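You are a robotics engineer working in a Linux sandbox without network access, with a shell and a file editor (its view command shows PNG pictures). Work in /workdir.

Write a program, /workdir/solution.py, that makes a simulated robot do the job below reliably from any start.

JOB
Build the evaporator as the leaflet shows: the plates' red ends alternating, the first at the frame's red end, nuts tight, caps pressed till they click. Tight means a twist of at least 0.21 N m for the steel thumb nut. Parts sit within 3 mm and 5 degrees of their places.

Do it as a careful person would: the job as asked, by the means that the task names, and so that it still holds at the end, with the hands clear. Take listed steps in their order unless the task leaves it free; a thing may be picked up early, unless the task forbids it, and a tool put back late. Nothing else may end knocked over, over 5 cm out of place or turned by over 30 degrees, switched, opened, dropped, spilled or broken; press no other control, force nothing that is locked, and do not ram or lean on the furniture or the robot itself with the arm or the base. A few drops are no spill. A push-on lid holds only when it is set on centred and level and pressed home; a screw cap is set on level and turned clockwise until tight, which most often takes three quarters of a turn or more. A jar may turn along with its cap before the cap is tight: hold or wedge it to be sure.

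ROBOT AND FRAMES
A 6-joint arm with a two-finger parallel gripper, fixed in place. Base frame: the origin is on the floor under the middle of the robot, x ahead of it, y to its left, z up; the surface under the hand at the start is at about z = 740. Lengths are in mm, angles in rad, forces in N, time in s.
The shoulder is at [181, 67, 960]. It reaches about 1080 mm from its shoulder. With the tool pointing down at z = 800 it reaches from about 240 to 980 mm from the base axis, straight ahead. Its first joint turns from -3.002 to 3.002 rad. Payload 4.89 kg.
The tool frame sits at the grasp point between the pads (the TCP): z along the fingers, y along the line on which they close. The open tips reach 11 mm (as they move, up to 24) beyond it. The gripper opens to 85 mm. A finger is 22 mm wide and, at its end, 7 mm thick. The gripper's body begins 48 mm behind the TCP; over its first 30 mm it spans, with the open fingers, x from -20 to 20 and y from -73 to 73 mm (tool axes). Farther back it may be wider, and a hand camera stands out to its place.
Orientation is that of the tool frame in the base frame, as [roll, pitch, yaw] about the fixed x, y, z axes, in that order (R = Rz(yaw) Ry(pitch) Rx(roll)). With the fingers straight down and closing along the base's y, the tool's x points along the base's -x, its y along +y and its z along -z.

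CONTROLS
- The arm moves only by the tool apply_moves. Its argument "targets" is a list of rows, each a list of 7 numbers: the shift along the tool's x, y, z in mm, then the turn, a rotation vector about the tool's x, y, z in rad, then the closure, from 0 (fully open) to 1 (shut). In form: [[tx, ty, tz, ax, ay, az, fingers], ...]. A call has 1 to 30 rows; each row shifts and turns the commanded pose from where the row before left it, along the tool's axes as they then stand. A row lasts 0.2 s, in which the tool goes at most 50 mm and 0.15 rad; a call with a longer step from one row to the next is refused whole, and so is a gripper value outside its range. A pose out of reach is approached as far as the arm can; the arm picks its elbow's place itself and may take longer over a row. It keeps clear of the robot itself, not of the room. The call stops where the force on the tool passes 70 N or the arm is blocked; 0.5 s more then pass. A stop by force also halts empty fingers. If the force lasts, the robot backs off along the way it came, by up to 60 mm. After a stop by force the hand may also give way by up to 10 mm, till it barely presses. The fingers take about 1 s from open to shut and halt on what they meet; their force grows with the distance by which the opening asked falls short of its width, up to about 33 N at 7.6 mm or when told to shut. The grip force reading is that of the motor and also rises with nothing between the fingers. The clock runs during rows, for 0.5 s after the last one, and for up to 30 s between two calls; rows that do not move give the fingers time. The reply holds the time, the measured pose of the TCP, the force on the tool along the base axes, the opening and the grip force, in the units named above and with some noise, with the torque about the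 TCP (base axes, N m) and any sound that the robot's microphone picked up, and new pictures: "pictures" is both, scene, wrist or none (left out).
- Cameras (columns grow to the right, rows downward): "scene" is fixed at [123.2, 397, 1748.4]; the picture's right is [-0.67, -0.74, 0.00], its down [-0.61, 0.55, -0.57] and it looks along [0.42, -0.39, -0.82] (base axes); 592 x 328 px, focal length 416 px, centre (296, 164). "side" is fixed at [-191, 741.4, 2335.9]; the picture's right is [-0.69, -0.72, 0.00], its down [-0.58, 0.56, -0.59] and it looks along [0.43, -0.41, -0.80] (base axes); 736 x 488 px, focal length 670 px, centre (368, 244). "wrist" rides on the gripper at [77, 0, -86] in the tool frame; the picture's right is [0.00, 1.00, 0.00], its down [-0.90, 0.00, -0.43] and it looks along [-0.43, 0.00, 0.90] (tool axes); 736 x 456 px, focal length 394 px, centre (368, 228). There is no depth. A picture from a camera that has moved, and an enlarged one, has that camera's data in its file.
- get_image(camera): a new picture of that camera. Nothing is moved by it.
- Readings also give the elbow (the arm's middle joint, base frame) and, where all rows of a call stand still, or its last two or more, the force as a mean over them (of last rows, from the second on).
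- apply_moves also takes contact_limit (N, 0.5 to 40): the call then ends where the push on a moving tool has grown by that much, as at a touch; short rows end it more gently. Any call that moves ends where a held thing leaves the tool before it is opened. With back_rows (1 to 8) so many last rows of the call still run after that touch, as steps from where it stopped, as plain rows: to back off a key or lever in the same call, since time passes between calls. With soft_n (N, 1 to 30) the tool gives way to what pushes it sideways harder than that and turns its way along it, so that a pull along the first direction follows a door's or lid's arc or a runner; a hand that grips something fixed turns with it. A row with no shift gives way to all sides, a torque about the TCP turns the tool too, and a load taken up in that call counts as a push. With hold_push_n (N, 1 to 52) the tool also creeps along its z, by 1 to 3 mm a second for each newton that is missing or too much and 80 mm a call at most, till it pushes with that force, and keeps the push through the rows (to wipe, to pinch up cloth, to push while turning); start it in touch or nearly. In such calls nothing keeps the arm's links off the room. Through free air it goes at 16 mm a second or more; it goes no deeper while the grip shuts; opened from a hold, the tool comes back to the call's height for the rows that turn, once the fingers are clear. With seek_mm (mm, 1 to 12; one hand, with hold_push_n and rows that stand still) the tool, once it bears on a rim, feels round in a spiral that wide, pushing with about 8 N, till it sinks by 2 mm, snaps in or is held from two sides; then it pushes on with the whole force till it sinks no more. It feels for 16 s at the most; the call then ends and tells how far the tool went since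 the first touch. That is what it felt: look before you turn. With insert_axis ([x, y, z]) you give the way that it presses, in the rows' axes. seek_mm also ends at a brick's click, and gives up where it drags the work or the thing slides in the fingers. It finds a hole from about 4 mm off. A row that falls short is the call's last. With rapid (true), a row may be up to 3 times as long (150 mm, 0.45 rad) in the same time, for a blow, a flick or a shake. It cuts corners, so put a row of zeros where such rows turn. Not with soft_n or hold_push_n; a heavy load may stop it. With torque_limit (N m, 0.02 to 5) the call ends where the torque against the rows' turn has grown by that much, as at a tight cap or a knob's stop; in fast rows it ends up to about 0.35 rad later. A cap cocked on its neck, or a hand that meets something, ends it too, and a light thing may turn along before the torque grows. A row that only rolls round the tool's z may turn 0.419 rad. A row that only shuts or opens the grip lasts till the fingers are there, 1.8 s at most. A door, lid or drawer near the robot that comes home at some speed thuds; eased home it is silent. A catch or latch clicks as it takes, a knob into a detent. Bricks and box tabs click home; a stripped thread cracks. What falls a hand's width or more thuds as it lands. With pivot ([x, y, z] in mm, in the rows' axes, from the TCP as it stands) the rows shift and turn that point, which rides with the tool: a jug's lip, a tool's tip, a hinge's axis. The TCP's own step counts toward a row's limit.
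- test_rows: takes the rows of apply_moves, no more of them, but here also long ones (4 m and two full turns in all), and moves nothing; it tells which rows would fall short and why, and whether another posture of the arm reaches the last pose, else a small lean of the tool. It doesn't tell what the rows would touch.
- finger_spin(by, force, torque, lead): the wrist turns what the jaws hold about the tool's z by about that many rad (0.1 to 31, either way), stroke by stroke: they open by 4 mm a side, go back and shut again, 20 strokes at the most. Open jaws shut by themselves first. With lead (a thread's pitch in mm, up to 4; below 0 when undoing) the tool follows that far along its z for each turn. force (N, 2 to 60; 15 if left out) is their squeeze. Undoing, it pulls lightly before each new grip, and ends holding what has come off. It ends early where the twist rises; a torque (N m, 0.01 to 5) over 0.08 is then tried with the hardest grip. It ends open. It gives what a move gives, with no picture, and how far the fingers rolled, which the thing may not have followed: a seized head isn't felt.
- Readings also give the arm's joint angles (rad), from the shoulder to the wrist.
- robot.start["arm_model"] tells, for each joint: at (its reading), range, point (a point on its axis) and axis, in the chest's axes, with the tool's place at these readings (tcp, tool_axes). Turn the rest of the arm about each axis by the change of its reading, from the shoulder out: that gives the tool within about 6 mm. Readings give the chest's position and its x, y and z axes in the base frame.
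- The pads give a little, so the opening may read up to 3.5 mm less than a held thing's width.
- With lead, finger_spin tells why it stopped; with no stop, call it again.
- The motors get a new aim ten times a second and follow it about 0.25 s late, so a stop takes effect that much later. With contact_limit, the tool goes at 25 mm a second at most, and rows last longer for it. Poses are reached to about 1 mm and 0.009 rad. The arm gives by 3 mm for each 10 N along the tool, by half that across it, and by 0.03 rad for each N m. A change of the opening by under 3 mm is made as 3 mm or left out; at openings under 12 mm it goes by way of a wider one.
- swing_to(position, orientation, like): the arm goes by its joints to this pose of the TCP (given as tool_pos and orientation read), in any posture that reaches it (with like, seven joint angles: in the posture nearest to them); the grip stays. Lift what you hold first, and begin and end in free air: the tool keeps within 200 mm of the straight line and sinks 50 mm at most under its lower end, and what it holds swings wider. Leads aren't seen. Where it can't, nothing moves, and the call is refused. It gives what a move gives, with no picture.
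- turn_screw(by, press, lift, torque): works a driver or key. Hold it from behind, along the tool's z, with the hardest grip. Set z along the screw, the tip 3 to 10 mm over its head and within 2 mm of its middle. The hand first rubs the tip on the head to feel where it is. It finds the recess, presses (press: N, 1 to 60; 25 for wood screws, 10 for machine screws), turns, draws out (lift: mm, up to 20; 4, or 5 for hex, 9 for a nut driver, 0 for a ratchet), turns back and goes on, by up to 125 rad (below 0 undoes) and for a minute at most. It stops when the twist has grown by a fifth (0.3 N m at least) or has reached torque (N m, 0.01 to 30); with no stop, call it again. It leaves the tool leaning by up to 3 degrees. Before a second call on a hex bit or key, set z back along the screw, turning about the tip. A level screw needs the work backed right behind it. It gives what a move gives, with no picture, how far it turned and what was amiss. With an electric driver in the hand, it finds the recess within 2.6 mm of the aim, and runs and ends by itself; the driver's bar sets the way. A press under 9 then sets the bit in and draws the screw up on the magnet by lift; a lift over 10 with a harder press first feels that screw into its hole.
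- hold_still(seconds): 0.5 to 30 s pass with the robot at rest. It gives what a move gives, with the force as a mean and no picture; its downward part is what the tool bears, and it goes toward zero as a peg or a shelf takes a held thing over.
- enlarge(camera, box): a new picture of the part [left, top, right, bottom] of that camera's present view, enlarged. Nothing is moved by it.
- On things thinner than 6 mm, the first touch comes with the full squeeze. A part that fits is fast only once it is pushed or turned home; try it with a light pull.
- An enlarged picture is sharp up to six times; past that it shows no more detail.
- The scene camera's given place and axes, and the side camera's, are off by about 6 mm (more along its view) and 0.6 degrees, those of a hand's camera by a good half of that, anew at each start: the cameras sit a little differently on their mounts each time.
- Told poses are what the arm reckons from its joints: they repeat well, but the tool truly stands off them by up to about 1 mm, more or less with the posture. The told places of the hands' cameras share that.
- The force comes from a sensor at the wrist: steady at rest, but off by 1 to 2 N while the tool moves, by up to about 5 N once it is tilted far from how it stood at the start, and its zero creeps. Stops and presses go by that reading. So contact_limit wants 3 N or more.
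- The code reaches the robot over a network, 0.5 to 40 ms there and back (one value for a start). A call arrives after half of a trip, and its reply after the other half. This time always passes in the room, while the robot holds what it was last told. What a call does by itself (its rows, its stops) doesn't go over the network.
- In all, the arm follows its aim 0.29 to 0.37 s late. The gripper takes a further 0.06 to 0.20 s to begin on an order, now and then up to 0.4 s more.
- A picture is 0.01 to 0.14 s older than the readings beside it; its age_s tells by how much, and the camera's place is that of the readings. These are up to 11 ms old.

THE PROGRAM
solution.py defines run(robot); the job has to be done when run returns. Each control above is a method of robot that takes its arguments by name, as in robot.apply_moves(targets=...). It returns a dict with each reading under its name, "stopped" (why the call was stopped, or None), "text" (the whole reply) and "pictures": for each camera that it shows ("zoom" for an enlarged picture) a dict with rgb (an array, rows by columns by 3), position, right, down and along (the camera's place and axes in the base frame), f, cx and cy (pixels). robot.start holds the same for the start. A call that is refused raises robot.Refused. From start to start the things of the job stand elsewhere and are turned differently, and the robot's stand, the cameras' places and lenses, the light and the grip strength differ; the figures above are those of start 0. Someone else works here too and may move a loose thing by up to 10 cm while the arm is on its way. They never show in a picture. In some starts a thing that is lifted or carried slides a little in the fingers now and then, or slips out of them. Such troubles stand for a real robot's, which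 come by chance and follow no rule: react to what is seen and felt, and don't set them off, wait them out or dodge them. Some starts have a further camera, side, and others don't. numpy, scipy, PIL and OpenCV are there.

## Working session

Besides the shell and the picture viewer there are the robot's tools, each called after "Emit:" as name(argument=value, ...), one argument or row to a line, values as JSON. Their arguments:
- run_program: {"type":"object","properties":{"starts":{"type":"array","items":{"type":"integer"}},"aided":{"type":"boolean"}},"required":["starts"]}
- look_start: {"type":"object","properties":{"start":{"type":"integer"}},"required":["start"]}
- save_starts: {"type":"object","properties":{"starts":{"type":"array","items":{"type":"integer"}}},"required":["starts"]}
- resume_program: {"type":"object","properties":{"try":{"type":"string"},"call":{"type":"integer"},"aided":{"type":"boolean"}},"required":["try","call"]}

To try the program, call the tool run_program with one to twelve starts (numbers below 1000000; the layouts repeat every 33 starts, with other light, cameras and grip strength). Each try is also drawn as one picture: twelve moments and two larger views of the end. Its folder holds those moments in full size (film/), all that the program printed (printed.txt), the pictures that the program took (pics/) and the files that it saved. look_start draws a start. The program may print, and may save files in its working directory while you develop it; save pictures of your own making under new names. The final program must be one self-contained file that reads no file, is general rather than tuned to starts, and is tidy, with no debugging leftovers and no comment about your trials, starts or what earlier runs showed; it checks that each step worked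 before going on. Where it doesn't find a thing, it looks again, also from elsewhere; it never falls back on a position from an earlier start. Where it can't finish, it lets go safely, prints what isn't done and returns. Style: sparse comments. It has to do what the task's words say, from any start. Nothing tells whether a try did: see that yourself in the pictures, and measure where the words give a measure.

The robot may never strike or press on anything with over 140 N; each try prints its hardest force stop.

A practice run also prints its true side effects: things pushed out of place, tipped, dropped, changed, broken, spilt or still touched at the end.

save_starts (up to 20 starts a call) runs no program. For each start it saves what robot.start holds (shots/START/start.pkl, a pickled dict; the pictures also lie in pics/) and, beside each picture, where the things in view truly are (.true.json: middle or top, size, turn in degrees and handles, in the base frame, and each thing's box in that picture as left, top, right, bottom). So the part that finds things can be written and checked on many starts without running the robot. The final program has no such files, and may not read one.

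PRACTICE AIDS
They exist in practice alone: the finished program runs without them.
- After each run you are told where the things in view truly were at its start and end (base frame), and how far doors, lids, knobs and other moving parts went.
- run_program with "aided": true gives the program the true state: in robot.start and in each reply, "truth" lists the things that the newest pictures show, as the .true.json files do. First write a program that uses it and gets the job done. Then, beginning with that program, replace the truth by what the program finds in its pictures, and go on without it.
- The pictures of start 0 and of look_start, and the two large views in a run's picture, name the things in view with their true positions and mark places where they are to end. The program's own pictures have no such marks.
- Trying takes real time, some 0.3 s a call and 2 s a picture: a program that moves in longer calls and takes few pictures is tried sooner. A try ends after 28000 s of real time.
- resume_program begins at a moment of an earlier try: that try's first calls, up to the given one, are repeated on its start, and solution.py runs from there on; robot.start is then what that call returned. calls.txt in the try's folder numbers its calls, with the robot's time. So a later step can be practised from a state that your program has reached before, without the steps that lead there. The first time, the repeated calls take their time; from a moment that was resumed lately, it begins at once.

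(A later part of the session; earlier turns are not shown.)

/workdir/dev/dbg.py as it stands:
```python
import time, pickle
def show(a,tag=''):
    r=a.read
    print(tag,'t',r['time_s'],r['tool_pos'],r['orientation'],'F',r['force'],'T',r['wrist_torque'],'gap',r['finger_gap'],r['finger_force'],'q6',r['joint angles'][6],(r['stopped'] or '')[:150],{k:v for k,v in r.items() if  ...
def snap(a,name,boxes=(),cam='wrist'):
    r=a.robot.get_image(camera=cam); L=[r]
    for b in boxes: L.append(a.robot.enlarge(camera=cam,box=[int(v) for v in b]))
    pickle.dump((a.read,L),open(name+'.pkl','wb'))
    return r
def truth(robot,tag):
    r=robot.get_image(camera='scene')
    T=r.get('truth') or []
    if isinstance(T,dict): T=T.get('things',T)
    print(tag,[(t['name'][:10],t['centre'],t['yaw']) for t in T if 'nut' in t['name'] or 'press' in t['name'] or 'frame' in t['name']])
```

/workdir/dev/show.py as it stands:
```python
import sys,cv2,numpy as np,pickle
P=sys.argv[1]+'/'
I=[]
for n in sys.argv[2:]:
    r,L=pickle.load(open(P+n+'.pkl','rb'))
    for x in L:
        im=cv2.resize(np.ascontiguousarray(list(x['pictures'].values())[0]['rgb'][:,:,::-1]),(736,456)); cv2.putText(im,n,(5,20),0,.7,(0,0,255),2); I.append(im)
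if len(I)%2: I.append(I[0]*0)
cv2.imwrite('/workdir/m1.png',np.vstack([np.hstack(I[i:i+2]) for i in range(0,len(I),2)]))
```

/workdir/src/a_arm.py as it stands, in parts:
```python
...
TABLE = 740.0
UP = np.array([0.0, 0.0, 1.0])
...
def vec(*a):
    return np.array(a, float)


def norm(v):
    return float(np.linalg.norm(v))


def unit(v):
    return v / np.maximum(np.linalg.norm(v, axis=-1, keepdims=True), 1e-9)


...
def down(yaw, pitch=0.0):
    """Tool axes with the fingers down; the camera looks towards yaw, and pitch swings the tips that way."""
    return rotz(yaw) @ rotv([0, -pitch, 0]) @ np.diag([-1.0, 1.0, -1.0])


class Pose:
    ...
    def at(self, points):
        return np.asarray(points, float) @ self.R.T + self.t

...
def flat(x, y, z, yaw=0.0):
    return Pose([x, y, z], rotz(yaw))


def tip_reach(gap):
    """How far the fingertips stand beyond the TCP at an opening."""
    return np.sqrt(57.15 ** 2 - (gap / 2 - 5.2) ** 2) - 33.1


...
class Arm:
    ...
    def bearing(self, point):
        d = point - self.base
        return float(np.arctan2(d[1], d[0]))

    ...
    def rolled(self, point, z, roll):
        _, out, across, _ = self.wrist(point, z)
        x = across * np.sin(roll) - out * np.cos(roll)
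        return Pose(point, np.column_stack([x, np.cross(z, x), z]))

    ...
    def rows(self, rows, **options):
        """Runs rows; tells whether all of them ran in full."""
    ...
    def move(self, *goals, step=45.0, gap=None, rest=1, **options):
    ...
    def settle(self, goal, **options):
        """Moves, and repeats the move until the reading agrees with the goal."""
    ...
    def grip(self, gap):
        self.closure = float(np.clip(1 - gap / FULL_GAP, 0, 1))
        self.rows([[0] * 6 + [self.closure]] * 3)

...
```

```bash
cd /workdir; cut -c1-300 runs/012_start0/printed.txt
```

```text
(-33, 46)
    0.01 [0.0, 0.04, 0.04, 0.04, 0.05, 0.02, 0.03, 0.04, 0.03, -0.01, 0.04, 0.03, 0.03, 0.04, 0.04, 0.04] 3.0 None []
(33, -46)
    0.02 [0.02, 0.27, 0.1, 0.33, 0.38] 0.79 None []
(-33, -46)
    0.02 [-0.01, 0.06, 0.12, 0.19, 0.11, 0.32, 0.33, 0.42] 1.39 None []
(33, 46)
    0.01 [0.05, 0.32, 0.33, 0.3, 0.37] 0.79 None []
round [('evaporator', [672.0, -93.0, 780.0], -75.0), ('blue press', [672.0, -93.0, 811.0], -75.0), ('steel thum', [636.0, -137.0, 808.0], -20.0), ('steel thum', [619.0, -73.0, 808.0], -50.0), ('steel thum', [725.0, -113.0, 809.0], 66.0), ('steel thum', [708.0, -49.0, 809.0], -158.0)]
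(-33, 46)
    0.01 [-0.01, 0.03, 0.04, 0.03, 0.04, 0.04, 0.05, 0.01, 0.02, 0.17, 0.28, 0.41] 2.19 None []
(33, -46)
    0.0 [0.0, 0.22, 0.3, 0.38] 0.59 None []
(-33, -46)
    0.01 [0.0, 0.25, 0.28, 0.39] 0.59 None []
(33, 46)
    0.01 [0.02, 0.18, 0.3, 0.38] 0.59 None []
round [('evaporator', [672.0, -93.0, 780.0], -75.0), ('blue press', [672.0, -93.0, 811.0], -75.0), ('steel thum', [636.0, -137.0, 808.0], -45.0), ('steel thum', [619.0, -73.0, 808.0], -76.0), ('steel thum', [725.0, -113.0, 808.0], 32.0), ('steel thum', [708.0, -49.0, 808.0], 89.0)]
(-33, 46)
    0.02 [0.01, 0.27, 0.11, 0.29, 0.41] 0.79 None []
(33, -46)
    0.02 [0.04, 0.29, 0.46] 0.39 None []
(-33, -46)
    0.02 [0.07, 0.5] 0.18 None []
(33, 46)
    0.02 [0.05, 0.2, 0.31, 0.36] 0.59 None []
round [('evaporator', [672.0, -93.0, 780.0], -75.0), ('blue press', [672.0, -93.0, 811.0], -75.0), ('steel thum', [636.0, -137.0, 808.0], -68.0), ('steel thum', [619.0, -73.0, 808.0], -84.0), ('steel thum', [725.0, -113.0, 808.0], -1.0), ('steel thum', [708.0, -49.0, 808.0], 61.0)]
down t 1280.6 [677.7, -163.3, 848.9] [3.14, 0.0, -2.887] F [-1.0, -0.5, 1.3] T [0.07, -0.16, 0.02] gap 21.1 33.3 q6 -0.726  {}
push t 1281.8 [677.6, -163.4, 847.6] [3.14, 0.0, -2.887] F [-0.9, -0.2, 0.5] T [0.01, -0.14, 0.02] gap 21.1 33.1 q6 -0.726  {'mean force': [-0.89, -0.35, 1.08]}
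push t 1283.1 [677.6, -163.6, 845.8] [3.14, 0.0, -2.887] F [-0.8, -1.1, 0.8] T [0.11, -0.07, 0.01] gap 21.1 33.0 q6 -0.726  {'mean force': [-0.91, -1.11, 0.79]}
push t 1284.3 [677.6, -163.7, 844.8] [3.14, 0.0, -2.887] F [-1.0, -0.9, 0.5] T [0.13, -0.15, 0.01] gap 21.1 32.8 q6 -0.726  {'mean force': [-0.79, -1.0, 0.71]}
push t 1285.5 [677.6, -163.7, 844.6] [3.14, 0.0, -2.887] F [-0.8, -0.7, 3.1] T [0.11, -0.08, 0.01] gap 21.1 32.4 q6 -0.726  {'mean force': [-0.88, -0.67, 3.24]}
push t 1286.8 [677.7, -163.8, 844.5] [3.14, 0.0, -2.887] F [-1.5, -0.4, 7.5] T [0.11, -0.05, 0.02] gap 21.1 32.8 q6 -0.726  {'mean force': [-1.6, -0.31, 7.36]}
push t 1288.0 [677.7, -163.9, 844.4] [3.14, 0.0, -2.887] F [-2.4, -0.4, 10.1] T [0.16, -0.08, 0.02] gap 21.1 32.9 q6 -0.726  {'mean force': [-2.28, -0.09, 10.0]}
push t 1289.2 [677.1, -163.7, 843.3] [3.14, 0.0, -2.885] F [-4.5, 0.5, 10.8] T [0.1, -0.08, 0.02] gap 21.1 33.3 q6 -0.728  {'mean force': [-4.34, 0.51, 10.78], 'heard': 'snap'}
push t 1290.5 [677.1, -163.7, 843.3] [3.14, 0.002, -2.885] F [-3.8, 1.3, 15.1] T [0.06, -0.03, 0.02] gap 21.1 32.7 q6 -0.728  {'mean force': [-3.97, 0.9, 14.66]}
push t 1291.7 [677.1, -163.7, 843.3] [3.14, 0.002, -2.885] F [-4.1, 1.6, 16.5] T [0.06, 0.0, 0.02] gap 21.1 32.9 q6 -0.728  {'mean force': [-4.4, 1.19, 16.9]}
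push t 1292.9 [677.1, -163.7, 843.3] [3.14, 0.002, -2.885] F [-4.7, 1.2, 19.1] T [0.15, 0.0, 0.03] gap 21.1 33.0 q6 -0.728  {'mean force': [-4.96, 1.41, 19.09]}
push t 1294.2 [677.1, -163.7, 843.3] [-3.141, 0.002, -2.885] F [-6.1, 2.1, 23.7] T [0.12, -0.02, 0.05] gap 21.1 33.0 q6 -0.728  {'mean force': [-6.0, 1.99, 23.49]}
push t 1295.4 [677.2, -163.7, 843.2] [-3.141, 0.002, -2.885] F [-6.3, 2.3, 25.1] T [0.13, -0.01, 0.04] gap 21.1 32.6 q6 -0.728  {'mean force': [-6.47, 2.23, 25.55]}
push t 1296.6 [677.4, -163.8, 842.4] [-3.141, 0.004, -2.885] F [-6.5, 2.4, 26.4] T [0.17, -0.01, 0.04] gap 21.1 32.4 q6 -0.728  {'mean force': [-6.45, 2.28, 26.38]}
push t 1297.9 [677.9, -163.4, 840.5] [-3.141, 0.004, -2.885] F [-5.9, 2.1, 26.6] T [0.22, 0.0, 0.03] gap 21.1 32.3 q6 -0.728  {'mean force': [-6.48, 2.34, 26.51]}
down t 1319.6 [703.8, -156.1, 850.7] [3.142, 0.002, -2.882] F [-0.8, -0.1, 3.9] T [0.05, -0.05, 0.01] gap 0.0 23.4 q6 -0.702  {}
push t 1320.9 [703.8, -156.0, 850.7] [-3.14, 0.003, -2.882] F [-2.2, 0.5, 8.1] T [0.03, -0.11, 0.0] gap 0.0 22.7 q6 -0.702  {'mean force': [-1.85, 0.54, 7.99]}
push t 1322.1 [703.8, -156.0, 850.7] [-3.14, 0.003, -2.882] F [-2.3, 1.0, 10.5] T [-0.02, -0.03, 0.02] gap 0.0 23.0 q6 -0.702  {'mean force': [-2.42, 0.74, 10.5]}
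push t 1323.3 [703.8, -156.0, 850.7] [-3.14, 0.003, -2.882] F [-2.9, 1.5, 12.8] T [-0.03, -0.03, 0.01] gap 0.0 23.3 q6 -0.702  {'mean force': [-2.93, 1.02, 12.66]}
push t 1324.6 [703.8, -156.0, 850.7] [-3.14, 0.003, -2.882] F [-3.7, 1.5, 17.4] T [0.03, 0.04, 0.02] gap 0.0 23.2 q6 -0.702  {'mean force': [-3.91, 1.44, 16.82]}
push t 1325.8 [703.8, -156.0, 850.7] [-3.14, 0.003, -2.882] F [-4.5, 1.8, 19.0] T [0.04, -0.01, 0.0] gap 0.0 23.3 q6 -0.702  {'mean force': [-4.42, 1.72, 19.03]}
push t 1327.0 [703.8, -156.0, 850.6] [-3.14, 0.003, -2.882] F [-4.7, 1.9, 20.9] T [0.05, 0.04, 0.01] gap 0.0 23.4 q6 -0.702  {'mean force': [-4.87, 1.95, 21.17]}
push t 1328.3 [703.8, -156.0, 850.6] [-3.137, 0.004, -2.881] F [-5.7, 2.2, 25.6] T [0.08, 0.07, 0.01] gap 0.0 23.2 q6 -0.702  {'mean force': [-5.83, 2.33, 25.4]}
push t 1329.5 [703.8, -156.0, 850.6] [-3.137, 0.004, -2.881] F [-6.5, 2.5, 28.0] T [0.08, 0.04, 0.02] gap 0.0 23.1 q6 -0.702  {'mean force': [-6.32, 2.53, 27.58]}
push t 1330.7 [703.8, -156.0, 850.6] [-3.137, 0.004, -2.881] F [-7.5, 2.8, 31.9] T [0.09, 0.08, 0.04] gap 0.0 23.2 q6 -0.702  {'mean force': [-7.23, 3.01, 31.71]}
push t 1332.0 [703.8, -156.0, 850.6] [-3.137, 0.005, -2.881] F [-7.7, 3.3, 33.7] T [0.08, 0.13, 0.03] gap 0.0 23.0 q6 -0.702  {'mean force': [-7.71, 3.27, 33.93]}
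time_s: 1332.0
tool_pos: [703.8, -156.0, 850.6]
orientation: [-3.137, 0.005, -2.881]
force: [-7.7, 3.3, 33.7]
mean force: [-7.71, 3.27, 33.93]
wrist_torque: [0.08, 0.13, 0.03]
finger_gap: 0.0
finger_force: 23.0
joint angles: [-0.442, 0.567, 0.0, 1.62, 2.194, 1.571, -0.702]
elbow: [270.2, -91.1, 1318.0]
joints allow a turn about the tool's z of: [3.665, -2.269]
chest position: [-0.8, 0.1, 960.2]
chest axes: [[1.0, 0.0, 0.0009], [0.0, 1.0, -0.0002], [-0.0009, 0.0002, 1.0]]
['snap']
```

```bash
cd /workdir && ls runs/012_start0 runs/012_start0/film; python3 dev/show.py runs/012_start0 cap-13 capafter-13 cap13; tail -45 runs/012_start0/calls.txt | head -30 | tr '\n' ';'
```

```text
runs/012_start0:
calls.txt
cap-13.pkl
cap13.pkl
capafter-13.pkl
capafter13.pkl
film
film.png
pics
printed.txt
solution.py

runs/012_start0/film:
00_568s.png
01_629s.png
02_664s.png
03_738s.png
04_822s.png
05_914s.png
06_962s.png
07_1068s.png
08_1144s.png
09_1211s.png
10_1261s.png
11_1336s.png
663 1285.5 s apply_moves;664 1286.8 s apply_moves;665 1288.0 s apply_moves;666 1289.2 s apply_moves;667 1290.5 s apply_moves;668 1291.7 s apply_moves;669 1292.9 s apply_moves;670 1294.2 s apply_moves;671 1295.4 s apply_moves;672 1296.6 s apply_moves;673 1297.9 s apply_moves;674 1297.9 s get_image;675 1297.9 s enlarge;676 1300.4 s apply_moves;677 1301.6 s apply_moves;678 1301.6 s get_image;679 1301.7 s enlarge;680 1302.7 s apply_moves;681 1305.3 s apply_moves;682 1306.5 s apply_moves;683 1307.6 s apply_moves;684 1309.4 s apply_moves;685 1311.2 s apply_moves;686 1313.7 s apply_moves;687 1314.7 s apply_moves;688 1315.7 s apply_moves;689 1316.8 s apply_moves;690 1317.8 s apply_moves;691 1319.6 s apply_moves;692 1320.9 s apply_moves;
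```

View /workdir/runs/012_start0/film.png

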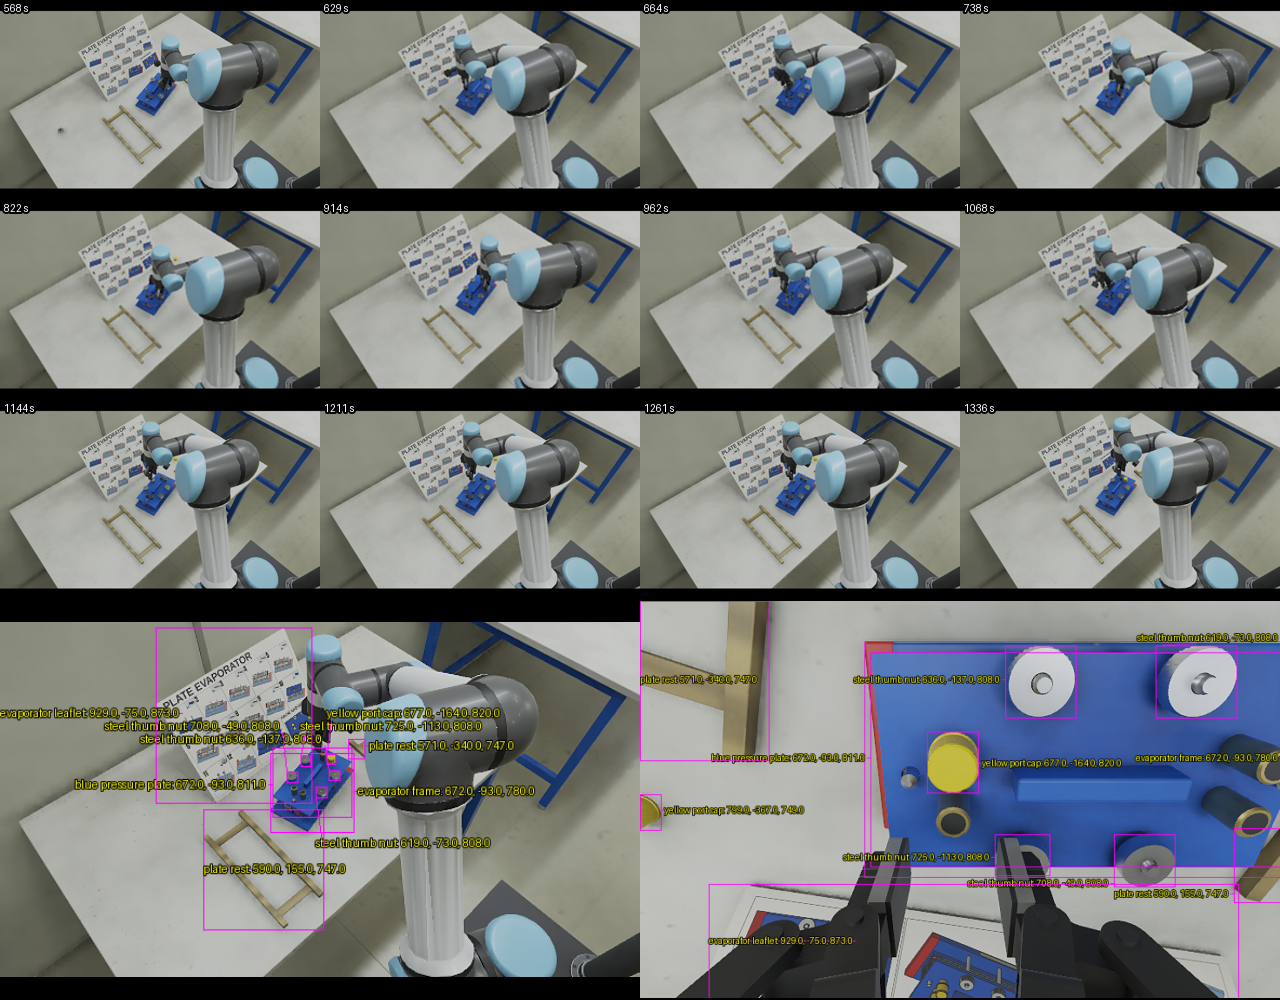

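```bash
cd /workdir && cat > dev/e11.py <<'EOF'
def caps(robot,tag):
    r=robot.get_image(camera='wrist')
    T=r.get('truth') or []
    if isinstance(T,dict): T=T.get('things',T)
    print(tag,[(t['name'][:10],t['centre'],t['yaw']) for t in T if 'cap' in t['name']])
def run(robot):
    a=Arm(robot)
    F=flat(672.39,-93.12,0,np.radians(-74.92))
    R=down(0.26); x,y=624,-499
    a.move(Pose([x,y,880],R),gap=42); show(a); caps(robot,'hover'); snap(a,'hover')
    a.move(Pose([x,y,790],R)); a.settle(Pose([x,y,749+tip_reach(21)],R)); show(a); snap(a,'low')
    a.grip(0); show(a); a.move(Pose([x,y,880],R),step=25); show(a); caps(robot,'lift'); snap(a,'lift')
    S=F.at([69,13.5,0])
    a.move(Pose(S+[0,0,880],R)); show(a); caps(robot,'there'); snap(a,'there')
    for k,roll in enumerate([0,1.57,-1.57]):
        a.move(a.rolled(vec(600,300,900),-UP,roll))
        for cam in ('scene','side'):
            p=robot.get_image(camera=cam)['pictures'][cam]
            Y=np.array([p['right'],p['down'],p['along']])@(vec(600,300,980)-p['position']); u=p['f']*Y[0]/Y[2]+p['cx']; v=p['f']*Y[1]/Y[2]+p['cy']
            snap(a,f'hand{k}{cam}',[(u-75,v-48,u+75,v+48)],cam=cam)
    S=F.at([-33,-46,0])
    a.move(a.rolled(S+[0,0,900],-UP,-1.5),gap=38)
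    for k in range(2):
        a.settle(a.rolled(S+[0,0,828],-UP,-1.5),gap=38)
        a.grip(0); T=[]
        for i in range(15):
            a.rows([[0,0,0,0,0,0.1,1]]*2); T.append(a.read['wrist_torque'][2])
        print(T,a.sounds); truth(robot,'strip')
        a.aim=a.pose; a.grip(38)
EOF
cat src/a_arm.py dev/dbg.py dev/e11.py > solution.py
```

```text
(no output)
```

Emit:
resume_program(
  try="runs/012_start0",
  call=680,
  aided=true,
)

```text
start 0: the program ran to its end; ended at 1375 s after 75 calls; force stops 0; side effects: none; picture: runs/013_start0/film.png
truly, at the start (base frame, mm): evaporator frame middle [672.0, -93.0, 780.0], turned -75.0 degrees; channel plate middle [465.0, 155.0, 756.0], turned -89.0 degrees; channel plate middle [446.0, -332.0, 756.0], turned -95.0 degrees; channel plate middle [548.0, 155.0, 756.0], turned -89.0 degrees; channel plate middle [529.0, -337.0, 756.0], turned -96.0 degrees; channel plate middle [631.0, 155.0, 756.0], turned -89.0 degrees; channel plate middle [612.0, -343.0, 756.0], turned -95.0 degrees; channel plate middle [714.0, 155.0, 756.0], turned -89.0 degrees; channel plate middle [695.0, -348.0, 756.0], turned -96.0 degrees; blue pressure plate middle [475.0, -86.0, 756.0], turned -86.0 degrees; steel thumb nut middle [544.0, 369.0, 748.0], turned -76.0 degrees; steel thumb nut middle [598.0, 291.0, 748.0], turned -84.0 degrees; steel thumb nut middle [643.0, 359.0, 748.0], turned -44.0 degrees; steel thumb nut middle [830.0, 405.0, 748.0], turned -66.0 degrees; yellow port cap middle [452.0, -581.0, 749.0], turned 139.0 degrees; yellow port cap middle [624.0, -499.0, 749.0], turned -95.0 degrees
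truly, at the end (base frame, mm): evaporator frame middle [672.0, -93.0, 780.0], turned -75.0 degrees; channel plate middle [672.0, -92.0, 781.0], turned -75.0 degrees; channel plate middle [672.0, -93.0, 769.0], turned 105.0 degrees; channel plate middle [672.0, -94.0, 785.0], turned 105.0 degrees; channel plate middle [673.0, -93.0, 773.0], turned -75.0 degrees; blue pressure plate middle [672.0, -93.0, 811.0], turned -75.0 degrees; steel thumb nut middle [636.0, -137.0, 808.0], turned -68.0 degrees; steel thumb nut middle [619.0, -73.0, 808.0], turned -84.0 degrees; steel thumb nut middle [725.0, -113.0, 808.0], turned -1.0 degrees; steel thumb nut middle [708.0, -49.0, 808.0], turned 61.0 degrees; yellow port cap middle [605.0, -555.0, 749.0], turned -104.0 degrees; yellow port cap middle [508.0, -546.0, 749.0], turned -133.0 degrees; yellow port cap middle [799.0, -367.0, 749.0], turned -31.0 degrees; plate rest middle [590.0, 155.0, 747.0], turned -90.0 degrees; plate rest middle [571.0, -340.0, 747.0], turned -94.0 degrees; evaporator leaflet middle [929.0, -75.0, 873.0], turned -86.0 degrees
 t 1305.2 [623.4, -499.6, 879.8] [3.133, -0.003, -2.881] F [-0.6, 0.6, 1.5] T [-0.09, -0.1, 0.01] gap 41.9 0.1 q6 -1.164  {}
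hover [('yellow por', [677.0, -164.0, 820.0], 135.0), ('yellow por', [624.0, -499.0, 749.0], -95.0), ('yellow por', [799.0, -367.0, 749.0], -31.0)]
 t 1308.5 [624.2, -499.1, 772.6] [3.14, 0.0, -2.882] F [-0.6, -0.6, 1.6] T [0.09, -0.1, 0.0] gap 41.9 0.1 q6 -1.164  {}
 t 1310.4 [624.2, -499.1, 772.6] [3.14, 0.0, -2.882] F [-0.5, -0.4, 1.4] T [0.06, -0.1, 0.0] gap 0.0 24.4 q6 -1.164  {'mean force': [-0.66, -0.55, 1.57]}
 t 1312.2 [624.3, -499.0, 880.4] [3.14, -0.002, -2.882] F [-0.5, -0.6, 0.9] T [0.08, -0.09, 0.0] gap 0.0 24.7 q6 -1.164  {}
lift [('yellow por', [677.0, -164.0, 820.0], 135.0), ('yellow por', [605.0, -555.0, 749.0], -104.0), ('yellow por', [799.0, -367.0, 749.0], -31.0)]
 t 1314.8 [703.6, -155.2, 879.2] [-3.14, -0.006, -2.886] F [-1.3, -0.2, 1.5] T [0.04, -0.22, 0.01] gap 0.0 25.1 q6 -0.695  {}
there [('yellow por', [677.0, -164.0, 820.0], 135.0), ('yellow por', [799.0, -367.0, 749.0], -31.0)]
[0.49, 0.3, 0.11, 0.56, 0.34, 0.14, 0.55, 0.35, 0.16, 0.43, 0.37, 0.2, 0.31, 0.4, 0.22] []
strip [('evaporator', [672.0, -93.0, 780.0], -75.0), ('blue press', [672.0, -93.0, 811.0], -75.0), ('steel thum', [636.0, -137.0, 808.0], -68.0), ('steel thum', [619.0, -73.0, 808.0], -84.0), ('steel thum', [725.0, -113.0, 808.0], -1.0), ('steel thum', [708.0, -49.0, 808.0], 61.0)]
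[0.42, 0.29, 0.09, 0.56, 0.31, 0.11, 0.56, 0.36, 0.17, 0.45, 0.38, 0.19, 0.3, 0.39, 0.22] []
strip [('evaporator', [672.0, -93.0, 780.0], -75.0), ('blue press', [672.0, -93.0, 811.0], -75.0), ('steel thum', [636.0, -137.0, 808.0], -68.0), ('steel thum', [619.0, -73.0, 808.0], -84.0), ('steel thum', [725.0, -113.0, 808.0], -1.0), ('steel thum', [708.0, -49.0, 808.0], 61.0)]
```

```bash
cd /workdir; cut -c1-400 runs/013_start0/printed.txt; python3 dev/show.py runs/013_start0 hover low lift there hand0scene hand1scene
```

```text
 t 1305.2 [623.4, -499.6, 879.8] [3.133, -0.003, -2.881] F [-0.6, 0.6, 1.5] T [-0.09, -0.1, 0.01] gap 41.9 0.1 q6 -1.164  {}
hover [('yellow por', [677.0, -164.0, 820.0], 135.0), ('yellow por', [624.0, -499.0, 749.0], -95.0), ('yellow por', [799.0, -367.0, 749.0], -31.0)]
 t 1308.5 [624.2, -499.1, 772.6] [3.14, 0.0, -2.882] F [-0.6, -0.6, 1.6] T [0.09, -0.1, 0.0] gap 41.9 0.1 q6 -1.164  {}
 t 1310.4 [624.2, -499.1, 772.6] [3.14, 0.0, -2.882] F [-0.5, -0.4, 1.4] T [0.06, -0.1, 0.0] gap 0.0 24.4 q6 -1.164  {'mean force': [-0.66, -0.55, 1.57]}
 t 1312.2 [624.3, -499.0, 880.4] [3.14, -0.002, -2.882] F [-0.5, -0.6, 0.9] T [0.08, -0.09, 0.0] gap 0.0 24.7 q6 -1.164  {}
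lift [('yellow por', [677.0, -164.0, 820.0], 135.0), ('yellow por', [605.0, -555.0, 749.0], -104.0), ('yellow por', [799.0, -367.0, 749.0], -31.0)]
 t 1314.8 [703.6, -155.2, 879.2] [-3.14, -0.006, -2.886] F [-1.3, -0.2, 1.5] T [0.04, -0.22, 0.01] gap 0.0 25.1 q6 -0.695  {}
there [('yellow por', [677.0, -164.0, 820.0], 135.0), ('yellow por', [799.0, -367.0, 749.0], -31.0)]
[0.49, 0.3, 0.11, 0.56, 0.34, 0.14, 0.55, 0.35, 0.16, 0.43, 0.37, 0.2, 0.31, 0.4, 0.22] []
strip [('evaporator', [672.0, -93.0, 780.0], -75.0), ('blue press', [672.0, -93.0, 811.0], -75.0), ('steel thum', [636.0, -137.0, 808.0], -68.0), ('steel thum', [619.0, -73.0, 808.0], -84.0), ('steel thum', [725.0, -113.0, 808.0], -1.0), ('steel thum', [708.0, -49.0, 808.0], 61.0)]
[0.42, 0.29, 0.09, 0.56, 0.31, 0.11, 0.56, 0.36, 0.17, 0.45, 0.38, 0.19, 0.3, 0.39, 0.22] []
strip [('evaporator', [672.0, -93.0, 780.0], -75.0), ('blue press', [672.0, -93.0, 811.0], -75.0), ('steel thum', [636.0, -137.0, 808.0], -68.0), ('steel thum', [619.0, -73.0, 808.0], -84.0), ('steel thum', [725.0, -113.0, 808.0], -1.0), ('steel thum', [708.0, -49.0, 808.0], 61.0)]
```

View /workdir/m1.png

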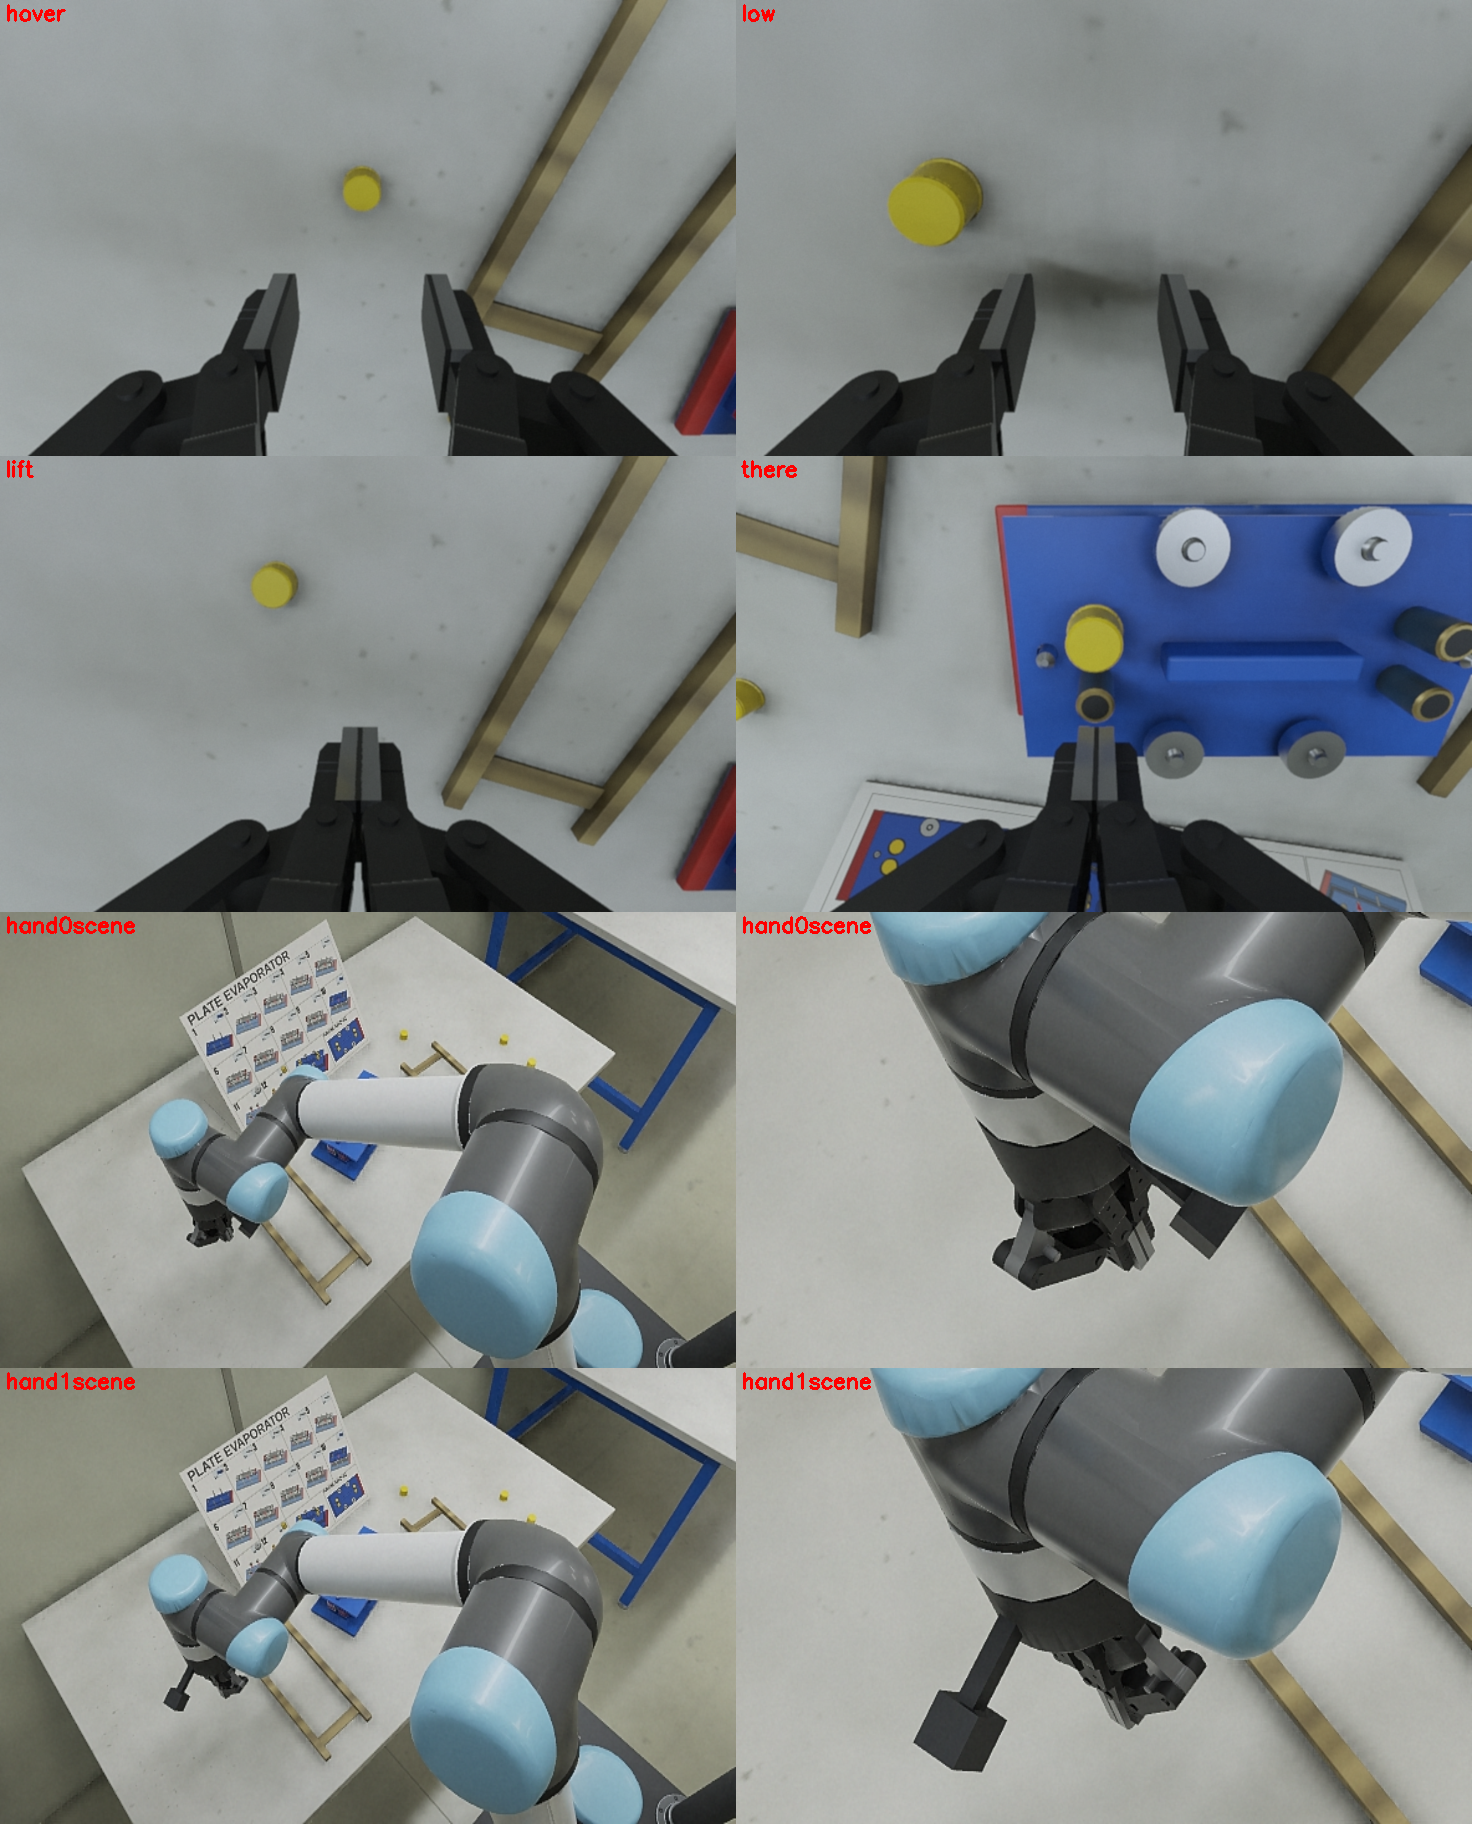

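```bash
cd /workdir && df -h . | tail -1 && cat > dev/e12.py <<'EOF'
def run(robot):
    a=Arm(robot); out={}; T={}
    def shot(name,zoom=None):
        r=robot.get_image(camera='wrist')
        L=[r['pictures']['wrist']]
        t=r.get('truth') or []
        if isinstance(t,dict): t=t.get('things',t)
        for x in t: T[(x['name'],tuple(x['centre']))]=x
        if zoom is not None:
            p=L[0]; Y=np.array([p['right'],p['down'],p['along']])@(zoom-p['position']); u=p['f']*Y[0]/Y[2]+p['cx']; v=p['f']*Y[1]/Y[2]+p['cy']
            L.append(robot.enlarge(camera='wrist',box=[int(u-92),int(v-57),int(u-92)+184,int(v-57)+114])['pictures']['zoom'])
        out[name]=(a.read,L)
    p=robot.start['pictures']['scene']; C=np.array(p['position']); d=np.array(p['along'])
    c=C+d*(TABLE-C[2])/d[2]; b=a.bearing(c)
    def polar(r,az,z): return vec(a.base[0]+r*np.cos(az),a.base[1]+r*np.sin(az),z)
    a.move(Pose([*a.aim.t[:2],1060],a.aim.R))
    for i,(r,az) in enumerate([(460,-.6),(460,0),(460,.6),(700,.6),(700,.2),(700,-.2),(700,-.6)]):
        ok=a.move(Pose(polar(r,b+az,1060),down(b+az))); shot(f's{i}')
        if not ok: show(a,'short')
    F=[np.array(x['centre']) for x in T.values() if 'frame' in x['name']][0]
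    fy=np.radians([x['yaw'] for x in T.values() if 'frame' in x['name']][0])
    bf=a.bearing(F); rf=norm((F-a.base)[:2])
    for i,az in enumerate((-.11,.11)):
        ok=a.move(Pose(polar(rf-60,bf+az,1040),down(bf-az,0.45))); shot(f'l{i}')
        if not ok: show(a,'short')
    for i,(yaw,back,z) in enumerate([(0,110,960),(1.57,40,930),(1.57,0,860),(0,0,860),(-1.57,0,860),(-1.57,40,930)]):
        R=down(bf+yaw)
        ok=a.move(Pose([*(F+R[:,0]*back*(1 if yaw==0 else 0)-unit((F-a.base)*[1,1,0])*(back if yaw else 0))[:2],z],R),gap=70); shot(f'c{i}')
        if not ok: show(a,'short')
    a.move(Pose([*a.aim.t[:2],930],down(bf)))
    for key,n in (('channel',2),('nut',2),('cap',1)):
        L=sorted([x for x in T.values() if key in x['name']],key=lambda x:norm((np.array(x['centre'])-a.base)[:2]))
        for i,x in enumerate(L[:n]):
            P=np.array(x['centre'])
            if key=='channel':
                y=np.radians(x['yaw']); R=down(y)
            else: R=down(a.bearing(P))
            a.move(Pose([*P[:2],880],R),gap=70 if key=='channel' else 44); shot(f'{key}{i}',None if key=='channel' else P)
    out['truth']=list(T.values()); out['start']={k:v for k,v in robot.start.items() if k!='pictures'}
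    pickle.dump(out,open('data.pkl','wb'))
EOF
cat src/a_arm.py dev/dbg.py dev/e12.py > solution.py
```

```text
/dev/vda        252G  1.8G   80G   3% /
```

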